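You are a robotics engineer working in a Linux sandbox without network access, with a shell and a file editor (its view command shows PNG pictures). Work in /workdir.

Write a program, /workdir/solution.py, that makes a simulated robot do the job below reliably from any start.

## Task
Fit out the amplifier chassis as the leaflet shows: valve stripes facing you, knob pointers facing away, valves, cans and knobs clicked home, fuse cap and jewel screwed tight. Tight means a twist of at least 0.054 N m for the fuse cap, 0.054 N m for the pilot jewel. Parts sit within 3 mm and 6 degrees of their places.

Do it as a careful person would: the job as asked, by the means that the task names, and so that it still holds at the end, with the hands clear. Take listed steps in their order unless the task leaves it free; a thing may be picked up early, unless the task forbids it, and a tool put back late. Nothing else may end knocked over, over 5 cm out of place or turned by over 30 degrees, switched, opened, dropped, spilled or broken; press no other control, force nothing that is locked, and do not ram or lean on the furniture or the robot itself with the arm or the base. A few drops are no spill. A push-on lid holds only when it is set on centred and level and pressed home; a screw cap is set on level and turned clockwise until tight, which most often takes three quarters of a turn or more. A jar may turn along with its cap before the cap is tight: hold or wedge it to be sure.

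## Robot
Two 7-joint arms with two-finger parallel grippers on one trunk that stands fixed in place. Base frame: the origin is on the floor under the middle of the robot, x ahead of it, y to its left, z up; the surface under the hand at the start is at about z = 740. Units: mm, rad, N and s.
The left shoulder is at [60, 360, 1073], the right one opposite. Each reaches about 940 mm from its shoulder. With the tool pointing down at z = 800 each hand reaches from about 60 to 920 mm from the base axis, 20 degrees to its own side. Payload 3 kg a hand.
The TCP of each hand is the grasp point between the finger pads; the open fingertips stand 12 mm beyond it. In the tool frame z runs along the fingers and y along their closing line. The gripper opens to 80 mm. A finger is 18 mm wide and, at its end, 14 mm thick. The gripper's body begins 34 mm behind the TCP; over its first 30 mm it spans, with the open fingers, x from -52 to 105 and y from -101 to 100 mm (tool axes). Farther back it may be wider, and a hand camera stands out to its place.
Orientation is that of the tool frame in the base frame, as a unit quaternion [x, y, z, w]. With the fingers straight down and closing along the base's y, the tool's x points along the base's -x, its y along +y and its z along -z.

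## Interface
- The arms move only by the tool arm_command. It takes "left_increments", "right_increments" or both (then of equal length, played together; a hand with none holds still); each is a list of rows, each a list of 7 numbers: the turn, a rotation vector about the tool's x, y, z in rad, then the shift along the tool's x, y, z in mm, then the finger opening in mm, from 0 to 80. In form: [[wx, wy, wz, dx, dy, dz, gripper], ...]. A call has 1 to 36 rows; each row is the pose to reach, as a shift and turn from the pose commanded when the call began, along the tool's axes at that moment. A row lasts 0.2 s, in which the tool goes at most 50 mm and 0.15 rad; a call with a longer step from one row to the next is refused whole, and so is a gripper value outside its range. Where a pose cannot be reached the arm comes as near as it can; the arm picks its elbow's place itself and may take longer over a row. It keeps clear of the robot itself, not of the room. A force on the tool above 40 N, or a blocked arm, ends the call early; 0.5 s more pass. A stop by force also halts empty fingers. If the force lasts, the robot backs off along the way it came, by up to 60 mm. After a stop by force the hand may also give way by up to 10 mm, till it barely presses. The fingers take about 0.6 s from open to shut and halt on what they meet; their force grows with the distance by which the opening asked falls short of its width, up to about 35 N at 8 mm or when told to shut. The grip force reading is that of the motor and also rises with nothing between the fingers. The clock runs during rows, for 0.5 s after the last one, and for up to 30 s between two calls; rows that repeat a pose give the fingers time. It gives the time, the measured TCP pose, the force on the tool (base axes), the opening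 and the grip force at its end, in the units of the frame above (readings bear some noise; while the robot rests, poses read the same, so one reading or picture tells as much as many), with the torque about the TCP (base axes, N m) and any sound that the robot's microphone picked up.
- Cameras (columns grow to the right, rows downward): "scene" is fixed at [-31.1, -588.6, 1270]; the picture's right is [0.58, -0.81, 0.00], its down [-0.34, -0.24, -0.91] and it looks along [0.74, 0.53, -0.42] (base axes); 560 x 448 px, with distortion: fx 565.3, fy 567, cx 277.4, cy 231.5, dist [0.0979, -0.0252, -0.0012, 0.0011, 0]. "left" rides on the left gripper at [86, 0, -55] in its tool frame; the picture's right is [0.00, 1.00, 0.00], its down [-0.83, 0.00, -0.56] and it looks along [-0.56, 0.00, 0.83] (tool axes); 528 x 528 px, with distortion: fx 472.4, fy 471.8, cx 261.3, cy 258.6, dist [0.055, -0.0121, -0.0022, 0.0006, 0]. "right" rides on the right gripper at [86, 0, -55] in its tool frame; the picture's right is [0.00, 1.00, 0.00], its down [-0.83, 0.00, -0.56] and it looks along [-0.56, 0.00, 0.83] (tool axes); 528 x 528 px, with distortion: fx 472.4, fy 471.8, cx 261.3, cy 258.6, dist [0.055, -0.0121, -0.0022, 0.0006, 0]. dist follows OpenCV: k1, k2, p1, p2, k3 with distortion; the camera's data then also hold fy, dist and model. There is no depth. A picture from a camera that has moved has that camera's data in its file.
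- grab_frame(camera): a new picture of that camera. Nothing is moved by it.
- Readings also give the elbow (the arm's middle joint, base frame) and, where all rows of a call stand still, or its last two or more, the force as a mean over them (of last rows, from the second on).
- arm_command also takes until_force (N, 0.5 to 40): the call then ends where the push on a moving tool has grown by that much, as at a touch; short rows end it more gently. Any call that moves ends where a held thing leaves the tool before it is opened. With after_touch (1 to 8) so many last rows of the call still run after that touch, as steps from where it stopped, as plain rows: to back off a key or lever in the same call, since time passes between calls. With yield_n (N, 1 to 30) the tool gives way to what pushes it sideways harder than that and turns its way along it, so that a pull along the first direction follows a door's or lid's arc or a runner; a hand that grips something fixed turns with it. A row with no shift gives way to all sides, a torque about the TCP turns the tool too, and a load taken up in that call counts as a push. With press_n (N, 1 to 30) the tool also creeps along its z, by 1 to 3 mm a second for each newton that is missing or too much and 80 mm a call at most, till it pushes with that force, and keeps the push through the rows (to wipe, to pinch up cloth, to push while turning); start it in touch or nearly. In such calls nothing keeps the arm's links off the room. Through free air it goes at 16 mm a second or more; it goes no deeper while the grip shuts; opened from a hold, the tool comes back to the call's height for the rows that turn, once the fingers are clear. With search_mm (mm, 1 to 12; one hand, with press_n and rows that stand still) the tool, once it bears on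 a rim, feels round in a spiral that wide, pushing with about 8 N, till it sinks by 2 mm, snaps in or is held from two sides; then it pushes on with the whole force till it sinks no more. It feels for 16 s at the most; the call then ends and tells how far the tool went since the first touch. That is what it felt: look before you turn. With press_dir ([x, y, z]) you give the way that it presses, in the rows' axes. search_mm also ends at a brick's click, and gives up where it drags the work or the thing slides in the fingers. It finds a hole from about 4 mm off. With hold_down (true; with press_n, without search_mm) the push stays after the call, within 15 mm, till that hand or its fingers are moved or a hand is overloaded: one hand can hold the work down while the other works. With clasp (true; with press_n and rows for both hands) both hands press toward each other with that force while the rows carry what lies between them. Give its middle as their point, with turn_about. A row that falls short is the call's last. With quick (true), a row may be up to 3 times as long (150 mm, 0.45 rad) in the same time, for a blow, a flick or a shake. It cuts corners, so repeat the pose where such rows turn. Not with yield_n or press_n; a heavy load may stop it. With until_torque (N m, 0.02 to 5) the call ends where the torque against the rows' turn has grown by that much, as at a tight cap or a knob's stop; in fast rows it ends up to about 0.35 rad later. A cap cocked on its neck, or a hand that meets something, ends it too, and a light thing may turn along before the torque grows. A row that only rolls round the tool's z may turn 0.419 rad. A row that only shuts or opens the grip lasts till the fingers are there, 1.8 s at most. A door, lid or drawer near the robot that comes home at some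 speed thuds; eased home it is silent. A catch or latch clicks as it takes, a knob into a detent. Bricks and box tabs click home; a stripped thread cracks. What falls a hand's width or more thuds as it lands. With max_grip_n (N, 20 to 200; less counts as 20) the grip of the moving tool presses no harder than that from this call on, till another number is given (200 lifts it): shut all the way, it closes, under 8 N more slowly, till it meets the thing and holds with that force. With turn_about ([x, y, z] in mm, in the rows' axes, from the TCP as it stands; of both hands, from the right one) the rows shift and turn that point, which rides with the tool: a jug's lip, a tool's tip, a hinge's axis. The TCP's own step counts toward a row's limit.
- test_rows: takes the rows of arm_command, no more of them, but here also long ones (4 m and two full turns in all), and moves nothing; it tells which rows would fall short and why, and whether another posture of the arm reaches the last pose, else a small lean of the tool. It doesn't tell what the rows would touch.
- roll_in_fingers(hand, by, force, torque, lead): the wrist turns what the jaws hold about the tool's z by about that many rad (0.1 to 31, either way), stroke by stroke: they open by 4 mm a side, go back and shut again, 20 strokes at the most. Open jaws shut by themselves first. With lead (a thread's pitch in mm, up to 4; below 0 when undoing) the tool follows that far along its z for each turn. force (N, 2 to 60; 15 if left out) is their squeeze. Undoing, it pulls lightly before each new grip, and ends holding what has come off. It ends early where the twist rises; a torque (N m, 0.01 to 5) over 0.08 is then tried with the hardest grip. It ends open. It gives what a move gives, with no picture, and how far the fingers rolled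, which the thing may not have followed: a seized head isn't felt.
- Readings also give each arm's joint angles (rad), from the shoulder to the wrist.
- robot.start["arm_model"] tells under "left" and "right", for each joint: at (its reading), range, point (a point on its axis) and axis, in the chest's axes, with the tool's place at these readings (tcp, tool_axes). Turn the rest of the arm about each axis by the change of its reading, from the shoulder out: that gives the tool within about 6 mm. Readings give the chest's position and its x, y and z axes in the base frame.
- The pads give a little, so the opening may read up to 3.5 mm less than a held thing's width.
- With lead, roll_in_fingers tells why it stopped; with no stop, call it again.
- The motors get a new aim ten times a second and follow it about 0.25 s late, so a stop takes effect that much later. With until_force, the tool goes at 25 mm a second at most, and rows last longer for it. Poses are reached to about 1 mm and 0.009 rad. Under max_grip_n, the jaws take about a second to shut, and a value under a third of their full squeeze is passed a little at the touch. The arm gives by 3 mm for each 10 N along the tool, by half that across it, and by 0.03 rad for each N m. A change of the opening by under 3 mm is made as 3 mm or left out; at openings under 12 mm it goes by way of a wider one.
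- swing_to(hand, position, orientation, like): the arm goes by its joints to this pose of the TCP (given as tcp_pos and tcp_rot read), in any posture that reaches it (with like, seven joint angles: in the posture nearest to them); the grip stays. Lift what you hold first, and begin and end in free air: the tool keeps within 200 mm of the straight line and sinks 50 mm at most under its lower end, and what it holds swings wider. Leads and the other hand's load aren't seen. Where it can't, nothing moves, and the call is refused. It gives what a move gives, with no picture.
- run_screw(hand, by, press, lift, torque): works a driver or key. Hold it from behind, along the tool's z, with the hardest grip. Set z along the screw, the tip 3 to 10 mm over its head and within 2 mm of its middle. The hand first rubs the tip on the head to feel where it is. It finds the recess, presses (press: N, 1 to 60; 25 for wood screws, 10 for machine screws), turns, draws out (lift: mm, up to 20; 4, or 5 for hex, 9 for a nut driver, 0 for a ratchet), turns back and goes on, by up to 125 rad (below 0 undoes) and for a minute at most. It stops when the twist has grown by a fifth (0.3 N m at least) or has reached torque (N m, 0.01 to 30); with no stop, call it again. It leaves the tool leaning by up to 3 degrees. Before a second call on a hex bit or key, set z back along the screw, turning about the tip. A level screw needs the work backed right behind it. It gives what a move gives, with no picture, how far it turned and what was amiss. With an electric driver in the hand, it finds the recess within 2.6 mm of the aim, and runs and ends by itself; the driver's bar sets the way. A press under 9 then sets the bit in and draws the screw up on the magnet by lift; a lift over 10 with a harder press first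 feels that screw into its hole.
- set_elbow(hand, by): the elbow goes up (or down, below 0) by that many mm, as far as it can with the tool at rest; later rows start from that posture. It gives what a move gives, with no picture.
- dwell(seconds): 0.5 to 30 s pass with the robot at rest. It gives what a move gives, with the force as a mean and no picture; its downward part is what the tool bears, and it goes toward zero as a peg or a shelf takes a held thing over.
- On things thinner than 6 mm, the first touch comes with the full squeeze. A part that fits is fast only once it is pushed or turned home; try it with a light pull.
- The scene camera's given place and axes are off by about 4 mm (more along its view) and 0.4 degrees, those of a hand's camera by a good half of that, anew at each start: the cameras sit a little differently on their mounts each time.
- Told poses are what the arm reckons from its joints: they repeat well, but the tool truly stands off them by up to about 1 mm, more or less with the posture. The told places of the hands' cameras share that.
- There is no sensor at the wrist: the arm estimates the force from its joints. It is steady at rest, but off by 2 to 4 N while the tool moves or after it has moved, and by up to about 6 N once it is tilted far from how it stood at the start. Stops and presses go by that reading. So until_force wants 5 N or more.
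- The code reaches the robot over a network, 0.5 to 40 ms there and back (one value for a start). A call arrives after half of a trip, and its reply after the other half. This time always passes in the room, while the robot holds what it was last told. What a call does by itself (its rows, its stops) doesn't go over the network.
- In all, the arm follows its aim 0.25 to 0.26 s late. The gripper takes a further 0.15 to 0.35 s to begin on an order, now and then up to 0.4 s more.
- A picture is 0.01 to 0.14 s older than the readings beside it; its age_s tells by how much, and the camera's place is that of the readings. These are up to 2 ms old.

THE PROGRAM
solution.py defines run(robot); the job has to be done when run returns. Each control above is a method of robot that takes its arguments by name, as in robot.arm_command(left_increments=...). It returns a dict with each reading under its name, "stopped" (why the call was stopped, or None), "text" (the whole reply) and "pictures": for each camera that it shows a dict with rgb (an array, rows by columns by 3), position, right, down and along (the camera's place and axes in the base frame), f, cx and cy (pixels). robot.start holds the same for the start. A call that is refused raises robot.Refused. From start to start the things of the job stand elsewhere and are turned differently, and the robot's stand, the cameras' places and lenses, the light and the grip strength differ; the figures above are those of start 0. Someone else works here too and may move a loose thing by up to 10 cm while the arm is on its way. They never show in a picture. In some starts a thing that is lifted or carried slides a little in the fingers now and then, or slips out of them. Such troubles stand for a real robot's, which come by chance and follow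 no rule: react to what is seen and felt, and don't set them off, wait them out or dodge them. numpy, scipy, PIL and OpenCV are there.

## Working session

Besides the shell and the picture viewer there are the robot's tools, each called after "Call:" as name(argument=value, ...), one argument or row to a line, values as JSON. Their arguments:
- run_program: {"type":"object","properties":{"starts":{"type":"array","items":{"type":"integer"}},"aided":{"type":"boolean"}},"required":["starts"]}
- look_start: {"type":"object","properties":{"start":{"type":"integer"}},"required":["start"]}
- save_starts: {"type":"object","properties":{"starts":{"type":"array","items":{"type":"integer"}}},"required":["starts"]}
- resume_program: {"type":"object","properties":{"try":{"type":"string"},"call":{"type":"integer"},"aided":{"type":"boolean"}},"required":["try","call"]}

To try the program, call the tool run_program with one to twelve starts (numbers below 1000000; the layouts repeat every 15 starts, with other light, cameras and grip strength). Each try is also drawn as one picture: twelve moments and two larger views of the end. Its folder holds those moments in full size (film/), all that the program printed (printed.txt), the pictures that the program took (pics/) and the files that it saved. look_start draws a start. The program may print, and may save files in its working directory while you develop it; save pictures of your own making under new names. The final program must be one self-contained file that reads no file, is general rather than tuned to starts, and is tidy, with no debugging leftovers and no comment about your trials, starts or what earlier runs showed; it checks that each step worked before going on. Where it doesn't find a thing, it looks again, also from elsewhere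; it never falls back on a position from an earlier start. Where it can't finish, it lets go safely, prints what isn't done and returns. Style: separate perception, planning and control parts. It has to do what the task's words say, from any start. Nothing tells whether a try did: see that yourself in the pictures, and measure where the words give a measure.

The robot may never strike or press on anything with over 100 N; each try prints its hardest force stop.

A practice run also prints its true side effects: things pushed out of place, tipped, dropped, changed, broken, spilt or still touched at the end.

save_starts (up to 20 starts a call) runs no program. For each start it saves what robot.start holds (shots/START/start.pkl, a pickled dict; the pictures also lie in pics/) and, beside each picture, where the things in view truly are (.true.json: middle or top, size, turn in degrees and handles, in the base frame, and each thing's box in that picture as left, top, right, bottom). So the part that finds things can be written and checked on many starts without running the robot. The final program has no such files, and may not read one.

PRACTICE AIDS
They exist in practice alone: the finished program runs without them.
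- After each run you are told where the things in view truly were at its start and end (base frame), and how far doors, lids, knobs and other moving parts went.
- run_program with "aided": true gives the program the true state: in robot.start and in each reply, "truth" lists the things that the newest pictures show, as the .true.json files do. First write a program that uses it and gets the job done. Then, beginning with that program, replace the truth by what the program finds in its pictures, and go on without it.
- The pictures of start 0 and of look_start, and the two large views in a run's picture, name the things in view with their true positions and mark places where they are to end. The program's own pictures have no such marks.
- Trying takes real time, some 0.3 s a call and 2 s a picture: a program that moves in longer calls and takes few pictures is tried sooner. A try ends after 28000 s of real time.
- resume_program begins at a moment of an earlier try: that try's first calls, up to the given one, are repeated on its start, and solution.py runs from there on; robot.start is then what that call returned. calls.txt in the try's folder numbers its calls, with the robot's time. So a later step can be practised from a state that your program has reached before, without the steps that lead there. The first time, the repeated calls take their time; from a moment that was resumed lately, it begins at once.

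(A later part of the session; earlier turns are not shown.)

```bash
cd /workdir; cat dev/src/34_find.py dev/src/36_marks.py
```

```text
# =============================================================================
# Perception: finding loose parts
# =============================================================================

# Middles and spreads of tones, measured from the tone of the mat.
COLOURS = {
    "mat": ((-0.1, 0.0, 0.0), (0.6, 0.045, 0.05)),
    "wood": ((0.25, 0.38, 0.19), (0.45, 0.05, 0.06)),
    "floor": ((-0.7, 0.39, 0.05), (0.6, 0.055, 0.1)),
    "grey": ((0.1, 0.215, -0.09), (0.9, 0.05, 0.09)),
    "orange": ((0.2, 0.53, 0.68), (0.4, 0.07, 0.17)),
    "red": ((-0.2, 1.3, 0.03), (0.5, 0.3, 0.17)),
}


def measure_mat_tone(views):
    """The tone that one camera gives to the mat."""
    points = np.stack(grid(np.arange(-165, 150, 6), np.arange(-375, 376, 6), [MAT_LEVEL]), -1)
    tones = np.concatenate([lookup(view.tones, view.project(points[view.shows(points, CHASSIS)])) for view in views])
    green = tones[tones[:, 1] < np.percentile(tones[:, 1], 20) + 0.08]
    return np.median(green, 0)


class Colours:
    """How strongly each pixel of a view speaks for (1) or against (-1) each colour of a part."""

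    def __init__(self, view):
        self.view = view
        tones = view.tones - view.mat_tone.astype(np.float32)
        on_mat = length(tones[..., 1:]) < 0.05
        if on_mat.mean() > 0.03:
            tones[..., 0] -= np.clip(np.percentile(tones[on_mat, 0], 60), -0.4, 0.4)
        likely = {name: np.exp(-0.5 * np.sum(((tones - np.float32(middle)) / np.float32(spread)) ** 2, 2))
                  for name, (middle, spread) in COLOURS.items()}
        self.ground = likely["mat"] + likely["wood"] + likely["floor"]
        self.open = cv2.copyMakeBorder((~view.covered_by(view.hands, 4))[2:-2, 2:-2].astype(np.float32), 2, 2, 2, 2, cv2.BORDER_CONSTANT)
        plain = view.covered_by([LEAFLET, *STANDS, *view.fixed], 2)
        self.known = plain | (self.open == 0)
        found = {name: likely[name] / (likely[name] + self.ground + 0.02) for name in ("grey", "orange", "red")}
        found["dark"] = found["grey"] * np.clip((0.3 - tones[..., 0]) / 0.3, 0, 1)
        found["bright"] = found["grey"] * np.clip((tones[..., 0] - 0.0) / 0.35, 0, 1)
        pixel_area = (length(view.eye - MAT_LEVEL * Z - view.eye * [1, 1, 0]) / axis(view.pose)[2] / view.focal[0]) ** 2
        for name in ("orange", "red"):
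            labels = ndimage.label(blur(found[name], 2.0) > 0.4)[0]
            found[name][(np.bincount(labels.ravel())[labels] * pixel_area > 1800) & (labels > 0)] = 0
        self.evidence = {}
        for name, share in found.items():
            evidence = blur(2 * share - 1, 1.2)
            self.evidence[name] = self.open * np.where(plain & (name not in ("orange", "red")), np.minimum(evidence, 0), evidence)

    def explain(self, solids):
        """Pixels of a part that has been recognised speak for no other."""
        covered = self.view.covered_by(solids, 1)
        self.known |= self.view.covered_by(solids, 4)
        for evidence in self.evidence.values():
            evidence[covered] = np.minimum(evidence[covered], -0.2)


def silhouette(kind, poses, eye):
    """Patches of points on and just round a part, for a stack of poses: (colour, points, weights)."""
    along, sight = axis(poses), unit(eye - apply(poses, kind.middle))
    side = unit(np.cross(along, sight) + 1e-6)
    front = np.cross(side, along)
    cosine, sine = np.sum(along * sight, 1)[:, None], np.sum(front * sight, 1)[:, None]
    facing, margin = np.where(cosine > 0, 1.0, -1.0), 2.5
    sky = 0.5 * np.arctan2(side[:, 2:], front[:, 2:] + 0.1)    # shiny flanks that face down mirror the ground

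    def points(heights, across, forward):
        heights, across, forward = np.broadcast_arrays(heights, across, forward + 0 * sine)
        return (origin(poses)[:, None] + heights[..., None] * along[:, None] + across[..., None] * side[:, None]
                + forward[..., None] * front[:, None])

    patches, arc = [], np.radians([-42, -14, 14, 42])
    for radius, low, high, colour, outer, weight in kind.paint:
        stations = np.linspace(low + 2, high - 2, int((high - low) / 14) + 2)
        area = 50 * outer * (0.3 + 0.7 * sine)
        heights, angles = grid(stations, arc)
        patches.append((colour, points(heights, radius * np.sin(angles + sky), radius * np.cos(angles + sky)), weight * area))
        heights, signs = grid(stations, [-1, 1])
        patches.append((colour, points(heights, signs * (outer + margin), 0.0), -0.45 * area))
    for sign, band in ((1, max(kind.paint, key=lambda b: b[2])), (-1, min(kind.paint, key=lambda b: b[1]))):
        radius, low, high, colour, outer, weight = band
        end, disc = (high if sign > 0 else low), circle(0.7 * radius, np.arange(30, 360, 60))
        patches.append((colour, points(end, disc[:, 0], disc[:, 1]), (60 if sign > 0 and kind is not CAN else 20) * outer * weight * np.maximum(sign * cosine, 0)))
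        beyond, reach = (kind.length if sign > 0 else 0) + sign * margin * sine, outer + margin * abs(cosine)
        rim = points(beyond, reach * np.sin(1.3 * arc), -sign * facing * reach * np.cos(1.3 * arc))
        patches.append((colour, rim, -14 * outer + 0 * sine))
    return patches


def colour_score(kind, poses, colours):
    """How well the colours of the views agree with each pose (-1 to 1), and how many views show it."""
    total, seen = np.zeros(len(poses)), np.zeros(len(poses))
    for colour in colours:
        view = colour.view
        near = np.all(abs(view.project(apply(poses, kind.middle)) - view.centre) < view.centre + 20, 1)
        if not near.any():
            continue
        agree = shown = whole = 0
        for name, points, weight in silhouette(kind, poses[near], view.eye):
            pixels, weight = view.project(points), weight[:, 0]
            agree = agree + weight * lookup(colour.evidence[name], pixels).mean(1)
            shown = shown + abs(weight) * lookup(colour.open, pixels).mean(1)
            whole = whole + abs(weight)
        clear = ~np.any([solid.blocks(view.eye, apply(poses[near], kind.middle) + 8 * Z) for solid in CHASSIS], 0)
        total[near] += clear * agree / whole
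        seen[near] += clear * shown / whole
    return total / (seen + 0.25), seen


def support_gaps(kind, poses):
    """How far each half of a part floats above (or sinks into) what it could lie on."""
    gaps = np.min([solid.distance(kind.lowest_line(poses)) for solid in SUPPORTS], 0)
    upper = kind.profile[:, 1] > kind.length / 2
    return np.stack([gaps[..., ~upper].min(-1), gaps[..., upper].min(-1)], -1)


def set_on_ground(kind, poses):
    points = kind.lowest_line(poses)
    return shift(z=(ground_level(points) - points[..., 2]).max(-1)) @ poses


def colour_peaks(kind, colours, most):
    """Places where the views show a patch of the colour of a part's first band."""
    radius, low, high, name = kind.paint[0][:4]
    found = []
    for colour in colours:
        under = shift(*(colour.view.eye + axis(colour.view.pose) * (MAT_LEVEL - colour.view.eye[2]) / axis(colour.view.pose)[2]))
        patch, _, points = colour.view.plan_view(colour.evidence[name], shift(z=radius) @ under, 260, 2.0)
        size = min(radius, high - low) / 2.0
        inner = blur(patch, 0.5 * size)
        merit = inner - 0.5 * blur(patch, 1.5 * size)
        crest = sum(merit == cv2.dilate(merit, np.ones(window)) for window in ((1, 5), (5, 1)))
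        peaks = (crest >= (1 if high - low > 30 or name == "dark" else 2)) & (inner > 0.0)
        peaks &= (points[..., 0] > TABLE_EDGE - 50) & (points[..., 0] < 300) & (abs(points[..., 1]) < 600)
        rays = points[peaks] - colour.view.eye
        level = ground_level(points[peaks]) + radius
        found += list(zip(merit[peaks], colour.view.eye + rays * ((level - colour.view.eye[2]) / rays[:, 2])[:, None]))
    left, places = np.reshape([place for _, place in sorted(found, key=lambda peak: -peak[0])], (-1, 3)), []
    while len(left) and len(places) < most:
        places.append(left[0])
        left = left[length(left - left[0]) > 9]
    return np.reshape(places, (-1, 3))


def first_guesses(kind, colours):
    """Poses of a part lying, leaning or standing at the peaks of its colour."""
    places = colour_peaks(kind, colours, 120 if kind in (POWER, CAN) else 40)
    small = kind.family == "small"
    headings, tilts = grid(np.arange(0, 360, 30 if small else 15), (90, 42) if small else (90, 77, 103))
    if kind.family != "valve":
        headings, tilts = np.r_[headings, 0], np.r_[tilts, 0]
    turned = turn(Z, headings) @ turn(Y, tilts) @ shift(z=-np.mean(kind.paint[0][1:3]))
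    poses = set_on_ground(kind, (shift(*places.T)[:, None] @ turned).reshape(-1, 4, 4))
    return poses


def holder_poses(kind):
    holders = {"valve": RINGS, "fuse": [FUSE_STAND]}.get(kind.family, [])
    return np.reshape([shift(x, y, MAT_LEVEL + 1) for x, y in holders], (-1, 4, 4))


def distinct(kind, poses, scores, most, apart):
    """Indices of the best poses whose ends lie some way apart."""
    ends, chosen = apply(poses, np.array([0 * Z, kind.length * Z])), []
    for i in np.argsort(-scores):
        if not chosen or length(ends[chosen] - ends[i]).max(1).min() > apart:
            chosen.append(i)
            if len(chosen) == most:
                break
    return chosen


def stands(poses):
    return axis(poses)[..., 2] > 0.995


def unsteadiness(kind, poses):
    """0 for a part that rests by itself, 1 if something unknown would have to prop it, more off the table."""
    propped = np.tanh(np.maximum(support_gaps(kind, poses).max(-1) - 1, 0) / 3) * ~stands(poses)
    return propped + np.clip((TABLE_EDGE - kind.length / 5 - apply(poses, kind.middle)[..., 0]) / 3, 0, 9)


def climb(kind, poses, colours):
    """Moves each pose, on the ground, to where the colours agree best with it."""
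    along, across, swing, tip = grid(*[(0, -1, 1)] * 4)
    lever = np.degrees(2 / max(kind.length, 1.5 * kind.width))
    for size in (5, 3.5, 2.5, 1.5, 1):
        centred = frame_along(Z, axis(poses), apply(poses, kind.middle))[:, None]
        lying = ~stands(poses)[:, None]
        moves = shift(size * along, size * across) @ turn(Z, size * lever * swing) @ turn(Y, size * lever * tip * lying)
        moved = set_on_ground(kind, centred @ moves @ inverse(centred) @ poses[:, None])
        scores = colour_score(kind, moved.reshape(-1, 4, 4), colours)[0].reshape(len(poses), -1)
        scores -= 0.12 * unsteadiness(kind, moved)
        poses = moved[np.arange(len(poses)), scores.argmax(1)]
    return poses, scores.max(1)


def resting(kind, pose):
    """A prior: the part stays near a pose, and most likely touches what it lies on."""
    if stands(pose):
        return near_to(pose, kind, np.array([6.0, 6.0, 0.1]), 1.5 if kind.family == "valve" else 0.1)
    loose = near_to(pose, kind, np.array([6.0, 6.0, 4.0]), 12.0)
    return lambda poses: np.c_[loose(poses), 5 * np.tanh(support_gaps(kind, poses) / 2.5)]


def upended(kind, pose):
    return pose @ shift(z=kind.length) @ FLIP


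@dataclass(eq=False)
class Sighting:
    kind: Kind
    pose: np.ndarray
    colour: float
    edges: float
    seen: float

    @property
    def score(self):
        usual = stands(self.pose) == (self.kind is not CAN)
        return 0.5 * self.colour + self.edges + 0.05 * usual - 0.06 * unsteadiness(self.kind, self.pose)


def best_views(views, point, most):
    views = [view for view in views if view.shows(point[None])[0]]
    return sorted(views, key=lambda view: length(view.eye - point))[:most]


def settle(kind, pose, colours):
    """Fits a part's edges, starting from a pose, and rates the result."""
    views = best_views([colour.view for colour in colours], apply(pose, kind.middle) + 8 * Z, 3)
    shifts = np.linspace(-1, 1, 15) * np.clip(kind.length / 9, 4, 8)
    swings = [0] if stands(pose) else np.linspace(-1, 1, 9) * np.clip(600 / kind.length, 7, 20)
    about = frame_along(Z, axis(pose), apply(pose, kind.middle))
    pose = search_edges(kind, pose, views, about, (shifts, shifts, [0], [0], [0], swings))
    pose, edges = fit_edges(kind, pose, views, resting(kind, pose))
    colour, seen = colour_score(kind, pose[None], colours)
    return Sighting(kind, pose, colour[0], edges, seen[0])


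def sight_kind(kind, colours, expected, count):
    """Candidates for the parts of one kind, starting also from the poses where some are expected."""
    poses = [] if kind is FUSE else first_guesses(kind, colours)
    if len(poses):
        scores = colour_score(kind, poses, colours)[0] - 0.08 * unsteadiness(kind, poses)
        poses = poses[distinct(kind, poses, scores, 6 * count + 8, 12)]
        poses, scores = climb(kind, poses, colours)
        poses = [poses[i] for i in distinct(kind, poses, scores, 3 * count + 3, 8) if scores[i] > 0.12]
    if kind is POWER:
        poses = [*poses, *[upended(kind, pose) for pose in poses]]
    if kind.family == "small":
        poses = [*poses, *[set_on_ground(kind, shift(*apply(pose, kind.middle))) for pose in poses if not stands(pose)]]
    held = holder_poses(kind)
    held = held[colour_score(kind, held, colours)[0] > -0.1] if len(held) else held
    return [settle(kind, pose, colours) for pose in [*poses, *held, *expected]]


def overlap(a, b):
    """How deep two parts would reach into each other."""
    spine = apply(a.pose, np.linspace(0.15, 0.85, 7)[:, None] * Z * a.kind.length)
    return a.kind.width / 2 - min(solid.at(b.pose).distance(spine).min() for solid in b.kind.body)


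def find_parts(colours, counts, expected, thorough):
    """The best sightings that do not share their room, no more of each kind than there are.

    Large and plain ones are taken first.  A faint one counts where a part was expected, or in a thorough search."""
    def credible(sighting, floor):
        middle = apply(sighting.pose, sighting.kind.middle)
        awaited = any(part.kind is sighting.kind and length(part.middle - middle) < 15 for part in expected)
        return sighting.score > floor and (thorough or awaited or sighting.score > 0.66)

    chosen = []
    for kinds, floor in (([RECTIFIER, PREAMP, POWER, CAN], 0.52), ([JEWEL, KNOB, CAP], 0.52), (KINDS, 0.33)):
        wanted = counts if thorough or floor > 0.5 else {kind: sum(part.kind is kind for part in expected) for kind in kinds}
        missing = {kind: wanted[kind] - sum(c.kind is kind for c in chosen) for kind in kinds}
        sightings = [sighting for kind, count in missing.items() if count > 0
                     for sighting in sight_kind(kind, colours, [p.pose for p in expected if p.kind is kind], count)]
        ALL.extend(sightings)
        for sighting in sorted(sightings, key=lambda s: -s.score):
            if (credible(sighting, floor) and missing[sighting.kind] > 0
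                    and all(max(overlap(sighting, c), overlap(c, sighting)) < 11 for c in chosen)):
                chosen.append(sighting)
                missing[sighting.kind] -= 1
                for colour in colours:
                    colour.explain([solid.at(sighting.pose) for solid in sighting.kind.body])
    return chosen
ALL=[]


# =============================================================================
# Perception: stripes, pointers and what else lies on the table
# =============================================================================

AZIMUTHS = np.arange(0.0, 360.0, 2.0)


def peak_azimuth(profile, peak, half_width):
    """The middle of the bump that a profile over AZIMUTHS has round an index."""
    near = np.arange(-half_width, half_width + 1)
    bump = profile[(peak + near) % len(profile)]
    bump = np.maximum(bump - (bump.max() + max(bump[0], bump[-1])) / 2, 0) + 1e-9
    return wrap(AZIMUTHS[peak] + 2.0 * (near @ bump) / bump.sum())


def find_stripe(pose, view):
    """The azimuth of a valve's stripe (or None), how squarely it is seen, and which azimuths were examined."""
    heights = np.linspace(BASE_BOTTOM + 4, BASE_TOP - 4, 5)
    points = apply(pose, (circle(BASE_RADIUS, AZIMUTHS) + heights[:, None, None] * Z).reshape(-1, 3)).reshape(5, -1, 3)
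    sight = unit(apply(inverse(pose), view.eye) - circle(BASE_RADIUS, AZIMUTHS) - Z * heights[2])
    across = np.hypot(sight[:, 0], sight[:, 1])
    facing = np.sum(sight * circle(1, AZIMUTHS), 1) / across * (across > 0.25)
    shown = view.shows(points) & (facing > 0.15)
    blue = np.sum(lookup(view.rgb[..., 2], view.project(points)) * shown, 0) / np.maximum(shown.sum(0), 1)
    white = np.log(blue + 12)
    examined = ndimage.minimum_filter1d((shown.sum(0) >= 2).astype(int), 13, mode="wrap") * (facing > 0.35) > 0
    ridge = ndimage.minimum_filter1d(white, 5, mode="wrap") - np.maximum(np.roll(white, 6), np.roll(white, -6))
    peak = np.argmax(ridge * examined)
    LOG.append((ridge[peak] * examined[peak], AZIMUTHS[peak], facing[peak]))
    if not examined[peak] or ridge[peak] < 0.45:
        return None, 0.0, examined
    return peak_azimuth(blue, peak, 7), facing[peak], examined


def find_pointer(pose, view):
    """The azimuth of a knob's pointer (or None), how squarely it is seen, and which azimuths were examined."""
    radii = np.linspace(3.5, 9.0, 8)
    points = apply(pose, (circle(1, AZIMUTHS) * radii[:, None, None] + Z * KNOB.length).reshape(-1, 3)).reshape(8, -1, 3)
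    facing = axis(pose) @ unit(view.eye - points[0, 0])
    shown = view.shows(points) & (facing > 0.3)
    examined = shown.sum(0) >= 4
    if not examined.any():
        return None, 0.0, examined
    grey = lookup(view.grey, view.project(points))
    dark = np.sum((np.median(grey[shown]) - grey) * shown, 0) / np.maximum(shown.sum(0), 1) * examined
    peak = np.argmax(dark - np.maximum(np.roll(dark, 10), np.roll(dark, -10)))
    LOG.append((dark[peak], AZIMUTHS[peak], facing))
    if dark[peak] - max(dark[peak - 10], dark[(peak + 10) % len(dark)]) < 0.2:
        return None, 0.0, examined
    return peak_azimuth(dark, peak, 10), facing, examined
LOG=[]


class Footprint:
    """Things on the table that are no parts: their outline in plan, and one height for all of it."""

    STEP, CORNER, SHAPE = 2.0, np.array([TABLE_EDGE, -640.0]), (270, 640)

    def __init__(self, mask, top):
        self.field = ((ndimage.distance_transform_edt(~mask) - ndimage.distance_transform_edt(mask)) * self.STEP).astype(np.float32)
        self.top, self.pose, self.half = top, shift(z=top), np.array([1e3, 1e3, 0])

    def distance(self, points):
        beside = lookup(self.field, ((points[..., :2] - self.CORNER) / self.STEP)[..., ::-1]) - self.STEP / 2
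        above = points[..., 2] - self.top
        return np.hypot(np.maximum(beside, 0), np.maximum(above, 0)) + np.minimum(np.maximum(beside, above), 0)


def find_clutter(colours):
    """Footprints of whatever hides the table beside the mat; the wider a thing, the taller it is taken to be."""
    cells = np.stack(grid(*map(np.arange, Footprint.SHAPE), [0]), -1).reshape(*Footprint.SHAPE, 3)
    points = cells * Footprint.STEP + [*Footprint.CORNER, TABLE_LEVEL + 8]
    taken, seen = np.zeros(Footprint.SHAPE), np.full(Footprint.SHAPE, 1e-3)
    for colour in colours:
        pixels = colour.view.project(points)
        weight = lookup((~colour.known).astype(np.float32), pixels) * unit(colour.view.eye - points)[..., 2] ** 12
        taken += weight * lookup(blur(0.03 / (colour.ground + 0.03), 1.0), pixels)
        seen += weight
    mask = (taken / seen > 0.5) & (MAT.distance(points) > 5) & (points[..., 0] > TABLE_EDGE + 20)
    mask = ndimage.binary_fill_holes(ndimage.binary_closing(mask))
    depth = ndimage.distance_transform_edt(mask) * Footprint.STEP
    layers = []
    for radius, height in ((2.5, 8), (5.5, 15), (12, 19), (24, 55)):
        core = depth > radius
        if core.any():
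            layers.append(Footprint(ndimage.distance_transform_edt(~core) * Footprint.STEP <= radius, TABLE_LEVEL + height))
    return layers
```

```bash
cd /workdir; cat dev/src/38_scene.py dev/src/40_planning.py
```

```text
# =============================================================================
# Perception: what is known of the bench
# =============================================================================

@dataclass(eq=False)
class Part:
    """A part at a pose or, while it is held, at a grip (its pose in the tool frame)."""
    kind: Kind
    pose: np.ndarray
    grip: np.ndarray = None
    marked: bool = False        # whether its mark has been seen; if not, +x is where it most likely is
    unseen: np.ndarray = field(default_factory=lambda: np.ones(len(AZIMUTHS), bool))

    def solids(self, pose=None):
        return [solid.at(self.pose if pose is None else pose) for solid in self.kind.body]

    @property
    def middle(self):
        return apply(self.pose, self.kind.middle)

    def roll(self, degrees):
        self.pose = self.pose @ turn(Z, degrees)
        self.grip = None if self.grip is None else self.grip @ turn(Z, degrees)
        self.unseen = np.roll(self.unseen, -int(round(degrees / 2)))

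    def read_mark(self, views):
        """Turns the part's frame to its mark if the views show it, and tells whether they do."""
        if self.kind not in MARKED:
            return False
        found = [(find_pointer if self.kind is KNOB else find_stripe)(self.pose, view) for view in views]
        azimuth, squarely, _ = max(found, key=lambda f: f[1])
        examined = np.any([f[2] for f in found], 0)
        if azimuth is not None:
            self.marked, self.unseen = True, abs(wrap(AZIMUTHS - azimuth)) < 20
            self.roll(azimuth)
            return True
        self.unseen &= ~examined
        if not self.unseen.any():
            self.marked, self.unseen = False, ~examined
        if not self.marked and self.unseen.any() and not self.unseen.all():
            depth = ndimage.distance_transform_edt(np.tile(self.unseen, 3))[len(AZIMUTHS):-len(AZIMUTHS)]
            self.roll(AZIMUTHS[depth.argmax()])
        return False


class Scene:
    """The loose parts, the fitted ones and the clutter."""

    BEYOND = [Solid.box((300, -1500, -110), (600, 1500, 400))] + [
        Solid.box((TABLE_EDGE, side * 600, -110), (600, side * 1500, 20)) for side in (-1, 1)]

    def __init__(self):
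        self.loose, self.fitted, self.clutter = [], {}, []

    def installed(self, without=None):
        return [solid for part in self.fitted.values() if part is not without for solid in part.solids()]

    def obstacles(self, *without):
        loose = [solid for part in self.loose if part not in without for solid in part.solids()]
        return FIXTURES + self.BEYOND + self.clutter + self.installed() + loose

    def around(self, seat):
        """The obstacles to a hand at a seat: all but what the part goes on to."""
        return [solid for solid in self.obstacles() if length(origin(solid.pose)[:2] - origin(seat.pose)[:2]) > 1
                or origin(solid.pose)[2] < 0 or (seat.kind is FUSE)]

    def outstanding(self, kind):
        return sum(seat.kind is kind and seat not in self.fitted for seat in SEATS)

    def update(self, views, survey=False):
        """Takes in what the views show: finds anew the parts that they cover and keeps the rest."""
        def covered(part):
            spine = apply(part.pose, np.linspace(0.1, 0.9, 5)[:, None] * Z * part.kind.length) + Z * part.kind.width / 3
            return survey or max(view.shows(spine).mean() for view in views) > 0.9

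        expected = [part for part in self.loose if covered(part)]
        kept = [part for part in self.loose if part not in expected]
        colours = [Colours(view) for view in views]
        for colour in colours:
            colour.explain([solid for part in kept for solid in part.solids()] + self.installed())
        counts = {kind: self.outstanding(kind) for kind in KINDS}
        sightings = find_parts(colours, counts, expected, survey)
        fresh = [Part(sighting.kind, sighting.pose) for sighting in sightings]
        fresh = [part for part in fresh if covered(part) and all(overlap(part, other) < 11 for other in kept)]
        for kind in KINDS:
            surplus = sum(part.kind is kind for part in fresh + kept) - counts[kind]
            for _ in range(surplus):
                newcomers = [p for p in fresh if p.kind is kind]
                kept.remove(min((p for p in kept if p.kind is kind), key=lambda p: min(length(p.middle - n.middle) for n in newcomers)))
        self.loose = kept + fresh
        if survey:
            self.clutter = find_clutter(colours)
        return fresh

# =============================================================================
# Planning: the arms
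# =============================================================================

class Chain:
    """Kinematics of one arm."""

    MARGIN = np.array([0.15, 0.15, 0.15, 0.05, 0.15, 0.12, 0.10])
    STRAIGHT_ELBOW = 0.52

    def __init__(self, model, chest):
        self.home = np.array(model["at"], float)
        self.low, self.high = np.array(model["range"], float).T + [self.MARGIN, -self.MARGIN]
        self.low[3] = self.STRAIGHT_ELBOW
        self.points = apply(chest, np.array(model["point"], float))
        self.axes = unit(np.array(model["axis"], float) @ chest[:3, :3].T)
        self.tool = chest @ frame(rotation(rotation_vector(np.array(model["tool_axes"], float).T)), model["tcp"])

    def forward(self, joints):
        """Tool poses, and a point on and the direction of each joint axis, for rows of joint angles."""
        carried, points, axes = np.eye(4)[None].repeat(len(joints), 0), [], []
        for point, direction, angle in zip(self.points, self.axes, (joints - self.home).T):
            points.append(apply(carried, point))
            axes.append(carried[:, :3, :3] @ direction)
            turned = rotation(angle[:, None] * direction)
            carried = carried @ frame(turned, point - turned @ point)
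        return carried @ self.tool, np.stack(points, 1), np.stack(axes, 1)

    def solve(self, goals, seed, steps=24, rewind=True):
        """Joint angles for tool poses, and which of them are in reach.

        With rewind the wrist may be unwound by a whole turn to stay in its range."""
        joints = np.broadcast_to(seed, (len(goals), 7)).copy()
        for step in range(steps + 1):
            tools, points, axes = self.forward(joints)
            error = np.c_[(origin(goals) - origin(tools)) / 300, rotation_vector(goals @ inverse(tools))]
            if step == steps:
                break
            jacobian = np.concatenate([np.cross(axes, origin(tools)[:, None] - points) / 300, axes], 2)
            span = (2 * joints - self.low - self.high) / (self.high - self.low)
            relax = -0.3 * span ** 5 * [1, 1, 1, 0, 1, 1, 0]
            relax[:, 2] += 0.15 * (0.6 * joints[:, 0] - joints[:, 2])
            relax *= step < steps - 4
            rest = error - np.einsum("nji,nj->ni", jacobian, relax)
            normal = np.einsum("nji,njk->nik", jacobian, jacobian) + 1e-3 * np.eye(6)
            move = relax + (jacobian @ np.linalg.solve(normal, rest[..., None]))[..., 0]
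            joints += move / np.maximum(abs(move).max(1, keepdims=True) / 0.5, 1)
            joints[:, :6] = np.clip(joints[:, :6], self.low[:6], self.high[:6])
        if rewind:
            middle = (self.low[6] + self.high[6]) / 2
            joints[:, 6] = middle + np.radians(wrap(np.degrees(joints[:, 6] - middle)))
        reached = (length(error[:, :3]) < 0.3 / 300) & (length(error[:, 3:]) < 0.004)
        return joints, reached & (joints[:, 6] > self.low[6]) & (joints[:, 6] < self.high[6])

    def strain(self, joints):
        """A cost that grows as joints come near their limits."""
        return np.sum(((2 * joints - self.low - self.high) / (self.high - self.low)) ** 8, -1)

    def links(self, joints):
        """Centres of spheres of LINK_RADIUS that cover the wrist and the forearm."""
        points = self.forward(joints)[1]
        fractions = np.linspace(0, 1, 6)[:, None]
        return points[:, None, 5] + fractions * (points[:, None, 3] - points[:, None, 5])


LINK_RADIUS = 68.0


@cache
def finger_points(opening):
    return np.concatenate([solid.surface(5 if solid.half[0] < 9.5 else 9) for solid in fingers(opening)])


def hand_points(opening):
    return np.r_[HAND_POINTS, finger_points(round(opening))]


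def clearance(poses, points, solids, reach=40.0):
    """For each pose, the least distance (up to reach) of the points that it carries from the solids."""
    return cloud_clearance(apply(poses, points), solids, reach)


def cloud_clearance(clouds, solids, reach=40.0):
    least = np.full(len(clouds), reach)
    if not len(clouds):
        return least
    low, high = clouds.min(1), clouds.max(1)
    for solid in solids:
        extent = abs(solid.pose[:3, :3]) @ solid.half + reach
        near = np.all((low < origin(solid.pose) + extent) & (high > origin(solid.pose) - extent), axis=1)
        if near.any():
            least[near] = np.minimum(least[near], solid.distance(clouds[near]).min(1))
    return least


def travel_paths(chain, start, joints, goal, goal_joints):
    """Ways from start to goal, the shortest first, each as closely spaced poses and joint guesses."""
    direct = max(abs(goal_joints - joints).max() / 0.08, gap(start, goal)[0] / 15, 1)
    fractions = np.linspace(0, 1, int(np.ceil(direct)) + 1)
    guesses = joints + fractions[:, None] * (goal_joints - joints)
    swung = chain.forward(guesses)[0]
    swung = swung @ blend(inverse(swung[0]) @ start, inverse(swung[-1]) @ goal, fractions)
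    straight = frame(swung[:, :3, :3], origin(blend(start, goal, fractions)))
    yield straight, guesses
    yield swung, guesses
    top = max(origin(start)[2], origin(goal)[2])
    for rise, back in ((0, 0), (40, 0), (90, 0), (40, 70), (150, 0), (100, 120), (220, 60)):
        for middle in (straight, swung):
            raised = shift(-back, 0, np.maximum(top + rise - origin(middle)[:, 2], 0)) @ middle
            up = blend(start, raised[0], np.linspace(0, 1, int(gap(start, raised[0])[0] / 15) + 2)[:-1])
            down = blend(raised[-1], goal, np.linspace(0, 1, int(gap(goal, raised[-1])[0] / 15) + 2)[1:])
            yield np.r_[up, raised, down], np.r_[[joints] * len(up), guesses, [goal_joints] * len(down)]


def paced(path, speed, turn_speed):
    """The poses of a path after its first, respaced to one for each row of a command (speeds are per row)."""
    distances, angles = gap(path[:-1], path[1:])
    clock = np.r_[0, np.cumsum(np.maximum(np.maximum(distances / speed, angles / turn_speed), 1e-6))]
    ticks = np.linspace(0, clock[-1], int(np.ceil(clock[-1])) + 1)[1:]
    index = np.clip(np.searchsorted(clock, ticks) - 1, 0, len(path) - 2)
    return blend(path[index], path[index + 1], (ticks - clock[index]) / np.diff(clock)[index])


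def camera_poses(target, distances, tilts, azimuths, rolls, mount):
    """Tool poses whose camera looks at a target, leaning from the vertical towards the azimuths."""
    distance, tilt, azimuth, roll = grid(distances, tilts, azimuths, rolls)
    lean = turn(Z, azimuth) @ turn(Y, tilt) @ turn(Z, roll - azimuth)
    looking_down = frame_along(-Z, Y, np.zeros(3))
    return shift(*target) @ lean @ shift(z=distance) @ looking_down @ inverse(mount)


def grasp_poses(stations, pitches, rolls):
    """Tool poses in a part's frame, the pads closing across its axis at the given heights.

    At pitch 0 the fingers come from the top, at 90 from the side with the camera towards the
    bottom.  At roll 0 the camera (or the whole hand, when pitched) is on the side of the mark."""
    return shift(z=stations) @ turn(Z, rolls) @ turn(Y, pitches) @ FLIP @ shift(z=-PAD_MIDDLE)


def hand_solids(tool, opening):
    return [solid.at(tool) for solid in HAND_BODY + fingers(opening)]


def link_solids(chain, joints):
    wrist, *_, elbow = chain.links(joints[None])[0]
    half = length(elbow - wrist) / 2 + LINK_RADIUS * 0.8
    return [Solid(frame_along(elbow - wrist, X, (wrist + elbow) / 2), (LINK_RADIUS, LINK_RADIUS, half), True)]


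def arm_solids(arm):
    """What an arm takes up as it stands, with the part that it holds."""
    load = arm.part.solids(arm.pose @ arm.part.grip) if arm.part else []
    return hand_solids(arm.pose, arm.opening) + link_solids(arm.chain, arm.joints) + load


def moving_points(arm):
    """Points of a hand and of the part that it holds, in the tool frame."""
    if arm.part is None:
        return hand_points(arm.jaws)
    return np.r_[hand_points(arm.part.kind.width), apply(arm.part.grip, arm.part.kind.points)]


def postures(arm, goals, obstacles):
    """Joint angles for tool poses, and their cost: infinite if out of reach or if a link would touch."""
    joints, reached = arm.chain.solve(goals, arm.joints)
    if not reached.all():
        second, found = arm.chain.solve(goals[~reached], arm.chain.home)
        joints[~reached], reached[~reached] = second, found
    reached &= cloud_clearance(arm.chain.links(joints), obstacles, LINK_RADIUS + 20) > LINK_RADIUS + 5
    cost = arm.chain.strain(joints) + 0.25 * abs(joints - arm.joints).max(1)
    return joints, np.where(reached, cost, np.inf)


def plan_travel(arm, goal, goal_joints, obstacles, margin=12.0):
    """A path to the goal that keeps clear of the obstacles, and the room along it; or None."""
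    points = moving_points(arm)
    ends = clearance(np.array([arm.pose, goal]), points, obstacles)
    for path, guesses in travel_paths(arm.chain, arm.pose, arm.joints, goal, goal_joints):
        from_ends = np.array([gap(end, path)[0] for end in (arm.pose, goal)])
        wanted = np.minimum(margin, (ends[:, None] - 1.5 + 0.15 * from_ends).min(0))
        room = clearance(path, points, obstacles)
        if np.any(room < wanted):
            continue
        joints, reached = arm.chain.solve(path, guesses, 12, rewind=False)
        links = cloud_clearance(arm.chain.links(joints), obstacles, LINK_RADIUS + 1)
        if reached[2:].all() and abs(np.diff(joints, axis=0)).max() < 0.45 and links[2:].min(initial=1e3) > LINK_RADIUS - 5:
            return path, room
    return None


def meeting_poses(holder, guest, visit):
    """Poses for a part at which its holder and the visiting hand both point inwards and down."""
    ways = {holder.side: axis(inverse(holder.part.grip)), guest.side: axis(visit)}
    across = unit(ways["right"] - ways["left"])
    opposed = angle_between(ways["right"], ways["left"]) > 150
    upright = frame_along(across, X if opposed else ways["right"] + ways["left"], np.zeros(3))
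    level = frame_along(Y, -Z, np.zeros(3)) @ inverse(upright)
    pitches = np.arange(0, 360, 60) if opposed else (0, 30, 60)
    x, y, z, yaw, lean, pitch = grid([-110], [-40], (110, 160, 230), (-25, 0, 25), (-25, 0, 25), pitches)
    y = y + 0.5 * origin(holder.base)[1] + 40
    middle = (origin(visit) * Z + origin(inverse(holder.part.grip)) * Z) / 2
    poses = shift(x, y, z) @ turn(Z, yaw) @ turn(X, lean) @ turn(Y, -pitch) @ level @ shift(*-middle)
    return poses, z / 100 + (abs(yaw) + abs(lean)) / 100


def plan_meetings(holder, guest, visit, standoff, opening, obstacles):
    """Pairs of tool poses and joint angles, the best first, for the guest to visit the held part."""
    poses, cost = meeting_poses(holder, guest, visit)
    poses = np.r_[poses, [holder.pose @ holder.part.grip]]
    cost = np.r_[cost, origin(poses[-1])[2] / 100 - 1.5]
    holds, visits = poses @ inverse(holder.part.grip), poses @ visit
    hold_joints, hold_cost = postures(holder, holds, obstacles)
    visit_joints, visit_cost = postures(guest, visits, obstacles)
    wait_joints, wait_cost = postures(guest, visits @ shift(z=-standoff), obstacles)
    cost = cost + hold_cost + visit_cost + 0.2 * wait_cost + np.where(abs(wait_joints - visit_joints).max(1) > 0.7, np.inf, 0)
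    for i in np.argsort(cost)[:np.isfinite(cost).sum()]:
        links = guest.chain.links(visit_joints[i:i + 1])
        if (clearance(holds[i:i + 1], moving_points(holder), obstacles)[0] > 15
                and clearance(visits[i:i + 1], hand_points(opening), obstacles)[0] > 15
                and cloud_clearance(links, link_solids(holder.chain, hold_joints[i]), 200)[0] > LINK_RADIUS + 15):
            yield (holds[i], hold_joints[i]), (visits[i] @ shift(z=-standoff), wait_joints[i])
```

```bash
cd /workdir; cat dev/src/42_grasps.py dev/src/50_control.py dev/t_plan.py dev/debug.py dev/build.py
```

```text
# =============================================================================
# Planning: grasps
# =============================================================================

STANDOFF = 50.0
PLAY = 12.0             # by how much the jaws are wider than a part when they come or go


def hand_room(tools, opening, obstacles, enough=12.0, floor=0.0):
    """Clearance of a hand at tool poses, its body needing more than its fingers; exact only above the floor."""
    room = clearance(tools, finger_points(round(opening)), obstacles, enough)
    left = room > floor
    room[left] = np.minimum(room[left], clearance(tools[left], HAND_POINTS, obstacles, enough + 1) - 1)
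    return room


def approach_room(tools, opening, obstacles, enough=12.0, floor=0.0):
    """Clearance of a hand on its straight way in to tool poses."""
    room = np.full(len(tools), enough)
    for back in (0, 10, 22, 36, STANDOFF):
        left = room > floor
        room[left] = np.minimum(room[left], hand_room(tools[left] @ shift(z=-back), opening, obstacles, enough, floor))
    return room


def outside_hand(kind, grasps):
    return grasps[clearance(grasps, HAND_POINTS, kind.body) > 4]


@cache
def final_grasps(kind):
    """Grasps in which a part can be fitted, and the hand's camera sees its mark."""
    if kind is KNOB:
        return grasp_poses(*grid([kind.crown], (0, 12, 20, 28), np.arange(0, 360, 30)))
    rolls = (0, -12, 12, -30, 30) if kind in MARKED else np.arange(0, 360, 30)
    return grasp_poses(*grid([kind.crown], [0], rolls))


def is_final(kind, grasps):
    """Which grasps are near enough to a final one."""
    distances, angles = gap(final_grasps(kind)[:, None], grasps[None])
    return np.any((distances < 8) & (angles < (10 if kind in MARKED else 17)), 0)


def seat_tools(arm, seat, grip, obstacles):
    """Tool poses that put a part so gripped on its seat, the best first, with joint angles and costs."""
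    yaws = np.zeros(1) if seat.kind in MARKED else np.arange(0.0, 360.0, 10.0)
    tools = seat.pose @ turn(Z, yaws) @ inverse(grip)
    room = hand_room(tools, seat.kind.width + 8, obstacles, 8)
    tools, room = tools[room > 1], room[room > 1]
    if not len(tools):
        return tools, np.zeros((0, 7)), np.zeros(0)
    joints, cost = postures(arm, tools, obstacles)
    cost = cost + 4 / room + np.where(arm.chain.solve(shift(z=seat.entry + 25) @ tools, joints, 10, False)[1], 0, np.inf)
    order = np.argsort(cost)[:np.isfinite(cost).sum()]
    return tools[order], joints[order], cost[order]


def fits(arm, seat, grip, obstacles):
    return bool(is_final(seat.kind, inverse(grip)[None])[0] and len(seat_tools(arm, seat, grip, obstacles)[0]))


def share_part(kind, held, visits):
    """Clearance between a hand that holds a part and another that comes to each of some grasps."""
    return approach_room(visits, kind.width + PLAY, hand_solids(held, kind.width + PLAY), floor=2)


@cache
def relay_grasps(kind):
    """Grasps in which a long part is passed on (the final ones first), and which pairs of them go together."""
    rolls, foot = np.arange(0, 360, 45), min(kind.waists)
    others = [grasp_poses(*grid([kind.crown], [0], rolls)), grasp_poses(*grid([foot], (90, 135, 180), rolls))]
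    grasps = np.concatenate([final_grasps(kind), outside_hand(kind, np.concatenate(others))])
    return grasps, np.array([share_part(kind, grasp, grasps) > 3 for grasp in grasps])


class Routes:
    """For one seat: which final grasps each arm can use, and how many handovers other grasps are from them."""

    def __init__(self, arms, seat, obstacles):
        self.seat, self.kind, self.obstacles = seat, seat.kind, obstacles
        finals = final_grasps(seat.kind)
        if seat.kind in MARKED:
            self.usable = {arm.side: np.array([fits(arm, seat, inverse(g), obstacles) for g in finals]) for arm in arms}
        else:
            self.usable = {arm.side: np.full(len(finals), fits(arm, seat, inverse(finals[0]), obstacles)) for arm in arms}
        self.by_hand = seat.kind.length > 60
        if self.by_hand:
            self.grasps, pairs = relay_grasps(seat.kind)
            self.steps = {side: np.r_[np.where(usable, 0.0, np.inf), np.full(len(self.grasps) - len(finals), np.inf)]
                          for side, usable in self.usable.items()}
            for side, other in [("left", "right"), ("right", "left")] * 3:
                self.steps[side] = np.minimum(self.steps[side], 1 + np.where(pairs, self.steps[other], np.inf).min(1))

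    def visits(self, guest, held):
        """Grasps for the guest to take over a held part, the best first, and the handovers that they cost."""
        room = share_part(self.kind, held, self.grasps)
        cost = np.where(room > 3, 1 + self.steps[guest.side] + 1 / np.maximum(room, 3), np.inf) + np.arange(len(room)) / 1000
        order = np.argsort(cost)[:np.isfinite(cost).sum()]
        return self.grasps[order], cost[order]

    def effort(self, arm, guest, part, grasp):
        """Roughly how many changes of grip lie between picking a part in this grasp and fitting it."""
        finals = final_grasps(self.kind)[self.usable[arm.side]]
        distances, angles = gap(finals, grasp) if len(finals) else ([np.inf], [np.inf])
        known = part.marked or self.kind not in MARKED
        if known and np.any((np.array(distances) < 2) & (np.array(angles) < (4 if self.kind in MARKED else 17))):
            return 0.0
        if not self.by_hand:
            return 1.5 + max(angle_between(axis(grasp), -Z) - 28, 0) / 22
        guesses = [0] if known else (0, 50, -50)
        return np.mean([min(self.visits(guest, turn(Z, -guess) @ grasp)[1].min(initial=9), 9) for guess in guesses])


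def pick_grasps(part):
    """Grasps from above for a part as it lies or stands, and how much less sure each is than the best."""
    kind = part.kind
    up = inverse(part.pose)[:3, :3] @ Z
    facing_up = np.degrees(np.arctan2(up[1], up[0]))
    if kind.family == "small":
        pitches, backs = (12, 20, 28, 36, 44, 52, 62, 75, 90, 105, 120), (0, 2.5, 5)
    else:
        pitches, backs = (30, 45, 60, 75, 90, 105, 120, 135), (0, 4)
    if stands(part.pose):
        rolls = np.arange(0, 360, 30 if kind.family == "small" else 15)
        stations, pitches = [kind.crown, kind.crown + 5, *[w for w in kind.waists if w > 40]], [0, *pitches[:4]]
    else:
        rolls, stations = facing_up + np.arange(-40, 41, 10), kind.waists
    station, pitch, roll, back, mirrored = grid(stations, pitches, rolls, backs, (0, 1))
    grasps = grasp_poses(station, pitch * (1 - 2 * mirrored), roll + 180 * mirrored) @ shift(z=-back)
    lean = angle_between(axis(part.pose @ grasps), -Z)
    sideways = np.degrees(np.arcsin(np.clip(abs((part.pose @ grasps)[:, 2, 1]), 0, 1)))
    doubt = back / 3.5 + (lean / 50) ** 2 + sideways / 25 + 0.8 * (stands(part.pose) & (station > kind.crown))
    keep = (lean < 62) & ~((pitch == 0) & (mirrored == 1))
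    keep[keep] = clearance(grasps[keep], HAND_POINTS, kind.body) > 4
    return grasps[keep], doubt[keep]


@dataclass
class Pick:
    arm: object
    part: Part
    grasp: np.ndarray
    opening: float
    cost: float


def clear_grasps(part, obstacles):
    """The grasps for which the hand has room, the surest first, with their openings and costs."""
    grasps, doubt = pick_grasps(part)
    tools = part.pose @ grasps
    ground = [solid for solid in obstacles if solid in (TABLE, MAT)]
    others = [solid for solid in obstacles if solid not in ground and solid.distance(part.middle[None])[0] < 330]
    costs, openings = np.full(len(grasps), np.inf), np.zeros(len(grasps))
    for play in (14, 9, 5):
        opening, left = part.kind.width + play, np.flatnonzero(costs > doubt + 6 / (play / 2))
        above = hand_room(tools[left], opening, ground, 4)
        left, above = left[above > 0.3], above[above > 0.3]
        room = np.minimum(approach_room(tools[left], opening, others, 7, 0.5), play / 2)
        cost = np.where(room > 0.5, doubt[left] + 6 / np.maximum(room, 0.5) + 1 / (above + 0.5), np.inf)
        better = cost < costs[left]
        costs[left[better]], openings[left[better]] = cost[better], opening
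    order = np.argsort(costs)[:np.isfinite(costs).sum()]
    return grasps[order], openings[order], costs[order]


def plan_pick(arms, part, obstacles, effort, avoid=()):
    """The best way for either arm to pick a part up, or None."""
    grasps, openings, costs = (column[:250] for column in clear_grasps(part, obstacles))
    if not len(grasps):
        return None
    tools, best = part.pose @ grasps, None
    for failed in avoid:
        distances, angles = gap(failed, tools)
        costs = costs + 3 * np.exp(-(distances / 10) ** 2 - (angles / 20) ** 2)
    for arm, guest in (arms, arms[::-1]):
        joints, strain = postures(arm, tools, obstacles)
        strain[~arm.chain.solve(tools @ shift(z=-STANDOFF), joints, 10, False)[1]] = np.inf
        total = costs + 0.6 * strain
        for i in np.argsort(total)[:60 if part.kind.length > 60 else None]:
            if total[i] < (best.cost if best else np.inf):
                cost = total[i] + 1.2 * effort(arm, guest, part, grasps[i])
                if best is None or cost < best.cost:
                    best = Pick(arm, part, grasps[i], openings[i], cost)
    return best


# =============================================================================
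# Control: one arm
# =============================================================================

class Trouble(Exception):
    """A step did not work out."""


class Arm:
    """One arm with its gripper and camera."""

    MOST_ROWS = 36
    GIVE = 0.32         # mm by which the arm gives way to each newton along the tool

    def __init__(self, robot, side):
        self.robot, self.side, self.reading = robot, side, robot.start
        self.base, self.jaws, self.mount, self.mat_tone = np.eye(4), WIDE_OPEN, CAMERA, None
        self.chain, self.part, self.sounds = None, None, []
        self.reckon_from(np.eye(4))

    def reckon_from(self, place):
        """Makes this pose the origin of all poses that the arm takes and tells."""
        start = self.robot.start
        self.base = inverse(place) @ self.base
        chest = frame(np.array(start["chest axes"], float).T, start["chest position"])
        self.chain = Chain(start["arm_model"][self.side], self.base @ chest)

    def read(self, name):
        return np.array(self.reading[f"{self.side}_{name}"], float)

    @property
    def pose(self):
        return self.base @ frame(Rotation.from_quat(self.read("tcp_rot")).as_matrix(), self.read("tcp_pos"))

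    @property
    def joints(self):
        return self.read("joint angles")

    @property
    def opening(self):
        return float(self.read("opening"))

    @property
    def force(self):
        return self.base[:3, :3] @ self.read("force")

    def command(self, poses, **options):
        """Sends one row for each pose; tells whether all of them ran."""
        for first in range(0, len(poses), self.MOST_ROWS):
            chunk = poses[first:first + self.MOST_ROWS]
            steps = inverse(self.pose) @ chunk
            rows = np.c_[rotation_vector(steps), origin(steps), np.full(len(chunk), self.jaws)]
            self.reading = self.robot.arm_command(**{f"{self.side}_increments": rows.tolist()}, **options)
            self.sounds += [line for line in self.reading["text"].splitlines() if line.startswith("heard")]
            distance, angle = gap(chunk[-1], self.pose)
            if self.reading["stopped"] or distance > 12 or angle > 4:
                return False
        return True

    def follow(self, path, speed=40.0, turn_speed=7.0, **options):
        return self.command(paced(path, speed, turn_speed), **options)

    def move(self, goal, speed=40.0, turn_speed=7.0, **options):
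        return self.follow(np.array([self.pose, goal]), speed, turn_speed, **options)

    def reach(self, goal, speed=15.0, within=0.25):
        """Moves to a pose in free air, and trims what is left over."""
        for _ in range(3):
            distance, angle = gap(self.pose, goal)
            if (distance < within and angle < within) or not self.move(goal, speed, 5.0):
                break
        return gap(self.pose, goal)[0] < 2.5

    def stay(self, rows=1, **options):
        return self.command(np.array([self.pose] * rows), **options)

    def set_jaws(self, opening, **options):
        self.jaws = float(min(opening, WIDE_OPEN))
        self.stay(**options)

    def press(self, force, rows=8, **options):
        """Pushes straight down, then takes the load off again; tells how low the tool got."""
        free = self.force[2]
        self.stay(rows, press_n=force, press_dir=(-self.pose[2, :3]).tolist(), **options)
        lowest = self.pose
        self.move(shift(z=self.GIVE * np.clip(self.force[2] - min(free, 2) - 2, 0, force + 4)) @ self.pose, 5)
        return lowest

    def picture(self):
        return self.robot.grab_frame(camera=self.side)["pictures"][self.side]
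from ds import *
import sys,time,types
def world(st):
    d=pickle.load(open(f'/workdir/tmp/set{st}.pkl','rb')); r=types.SimpleNamespace(start=records(f'/workdir/runs/008_start{st}')[0][2])
    arms=[Arm(r,s) for s in ('left','right')]
    for a in arms: a.reckon_from(d[a.side]['C'])
    sc=Scene(); sc.loose=[Part(KN[n],p) for n,p,*_ in pickle.load(open(f'../tmp/det{st}.pkl','rb'))]; sc.clutter=pickle.load(open(f'../tmp/clut{st}.pkl','rb'))
    return arms,sc
def desc(g):
    a=axis(g); pitch=angle_between(a,-Z); return 's%.0f p%.0f'%(apply(g,Z*3)[2],pitch*np.sign(-g[2,0]+1e-6))
if __name__=='__main__':
  for st in map(int,sys.argv[1:]):
    arms,sc=world(st); C,V,T=dataset(st); out=[]; t0=time.time()
    for p in sc.loose: p.read_mark([v for v in V if v.shows(p.middle[None])[0]]) if p.kind in MARKED else 0
    for seat in SEATS:
        R=Routes(arms,seat,sc.around(seat)); parts=[p for p in sc.loose if p.kind is seat.kind]
        us=''.join(s[0].upper() for s,u in R.usable.items() if u.any())
        if not parts: out.append('none:'+seat.kind.name); sc.fitted[seat]=Part(seat.kind,seat.pose); continue
        picks=[plan_pick(arms,p,sc.obstacles(p),R.effort) for p in parts]
        b=min([p for p in picks if p],key=lambda p:p.cost,default=None)
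        if b is None: p=parts[0]; out.append('**%s %s NO(%d)**'%(seat.kind.name[:7],p.middle[:2].round(),len(clear_grasps(p,sc.obstacles(p))[0])))
        else:
            p=b.part; e=R.effort(b.arm,[a for a in arms if a is not b.arm][0],p,b.grasp)
            out.append('%s[%s] %s%s e%.1f c%.1f'%(seat.kind.name.split()[-1][:1]+seat.kind.name[:2],us,b.arm.side[0],(' '+str(p.middle[:2].astype(int))+desc(b.grasp)+' o%d'%(b.opening-p.kind.width)) if b.cost-1.2*e>3.5 else '',e,b.cost-1.2*e))
        sc.loose.remove(p); sc.fitted[seat]=Part(seat.kind,seat.pose)
    print(st,'%.0fs'%(time.time()-t0),' | '.join(out),flush=True)

# ---------------------------------------------------------------- development only
import builtins as _b, pickle as _pk, time as _time, traceback as _tb
np.set_printoptions(precision=1,suppress=True,linewidth=200)
_logf=None
def print(*a,**k):
    global _logf
    if _logf is None: _logf=open('log.txt','w')
    _b.print('[%d %.0f]'%(_Rec.n,_Rec.clock),*a,**k,file=_logf,flush=True)
class _Rec:
    n=0; clock=0; truth=None
    def __init__(s,r):
        s._r=r; s.start=r.start; s.Refused=r.Refused; s.f=open('rec.pkl','wb'); s._put('start',{},r.start)
    def _put(s,name,kw,r):
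        d={k:v for k,v in r.items() if k!='pictures'}
        d['pictures']={c:{k:v for k,v in p.items() if k!='rgb'} for c,p in (r.get('pictures') or {}).items()}
        _pk.dump((name,kw,d),s.f); s.f.flush()
        if r.get('truth'): _Rec.truth=r['truth']
        _Rec.clock=r.get('clock',_Rec.clock)
    def __getattr__(s,name):
        def call(**kw):
            try: r=getattr(s._r,name)(**kw)
            except s._r.Refused as e:
                print('REFUSED',name,e); _pk.dump((name,kw,{'refused':str(e)}),s.f); raise
            _Rec.n+=1; s._put(name,kw,r)
            ex=[l for l in r['text'].split('\n') if l and not l.startswith(('left_','right_','chest','clock','left joints','right joints','taken','every row'))]
            if ex: print('   >>',name,[e[:160] for e in ex])
            return r
        return call
_run=run
def run(robot):
    t=_time.time()
    try: _run(_Rec(robot))
    except Exception:
        print(_tb.format_exc()); _b.print(_tb.format_exc()[-600:])
    print('real %.0f cpu %.0f'%(_time.time()-t,_time.process_time()))
import sys,glob
# build.py [final | extra files...]  -> solution.py ; always writes dev/lib.py (importable)
src=''.join(open(f).read() for f in sorted(glob.glob('/workdir/dev/src/*.py')))
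open('/workdir/dev/lib.py','w').write(src)
a=sys.argv[1:]
if a==['lib']: sys.exit()
if a!=['final']:
    src+=''.join('\n'+open(f).read() for f in a)+open('/workdir/dev/debug.py').read()
open('/workdir/solution.py','w').write(src.rstrip()+'\n')
compile(src,'s','exec'); print(len(src.splitlines()),'lines')
```

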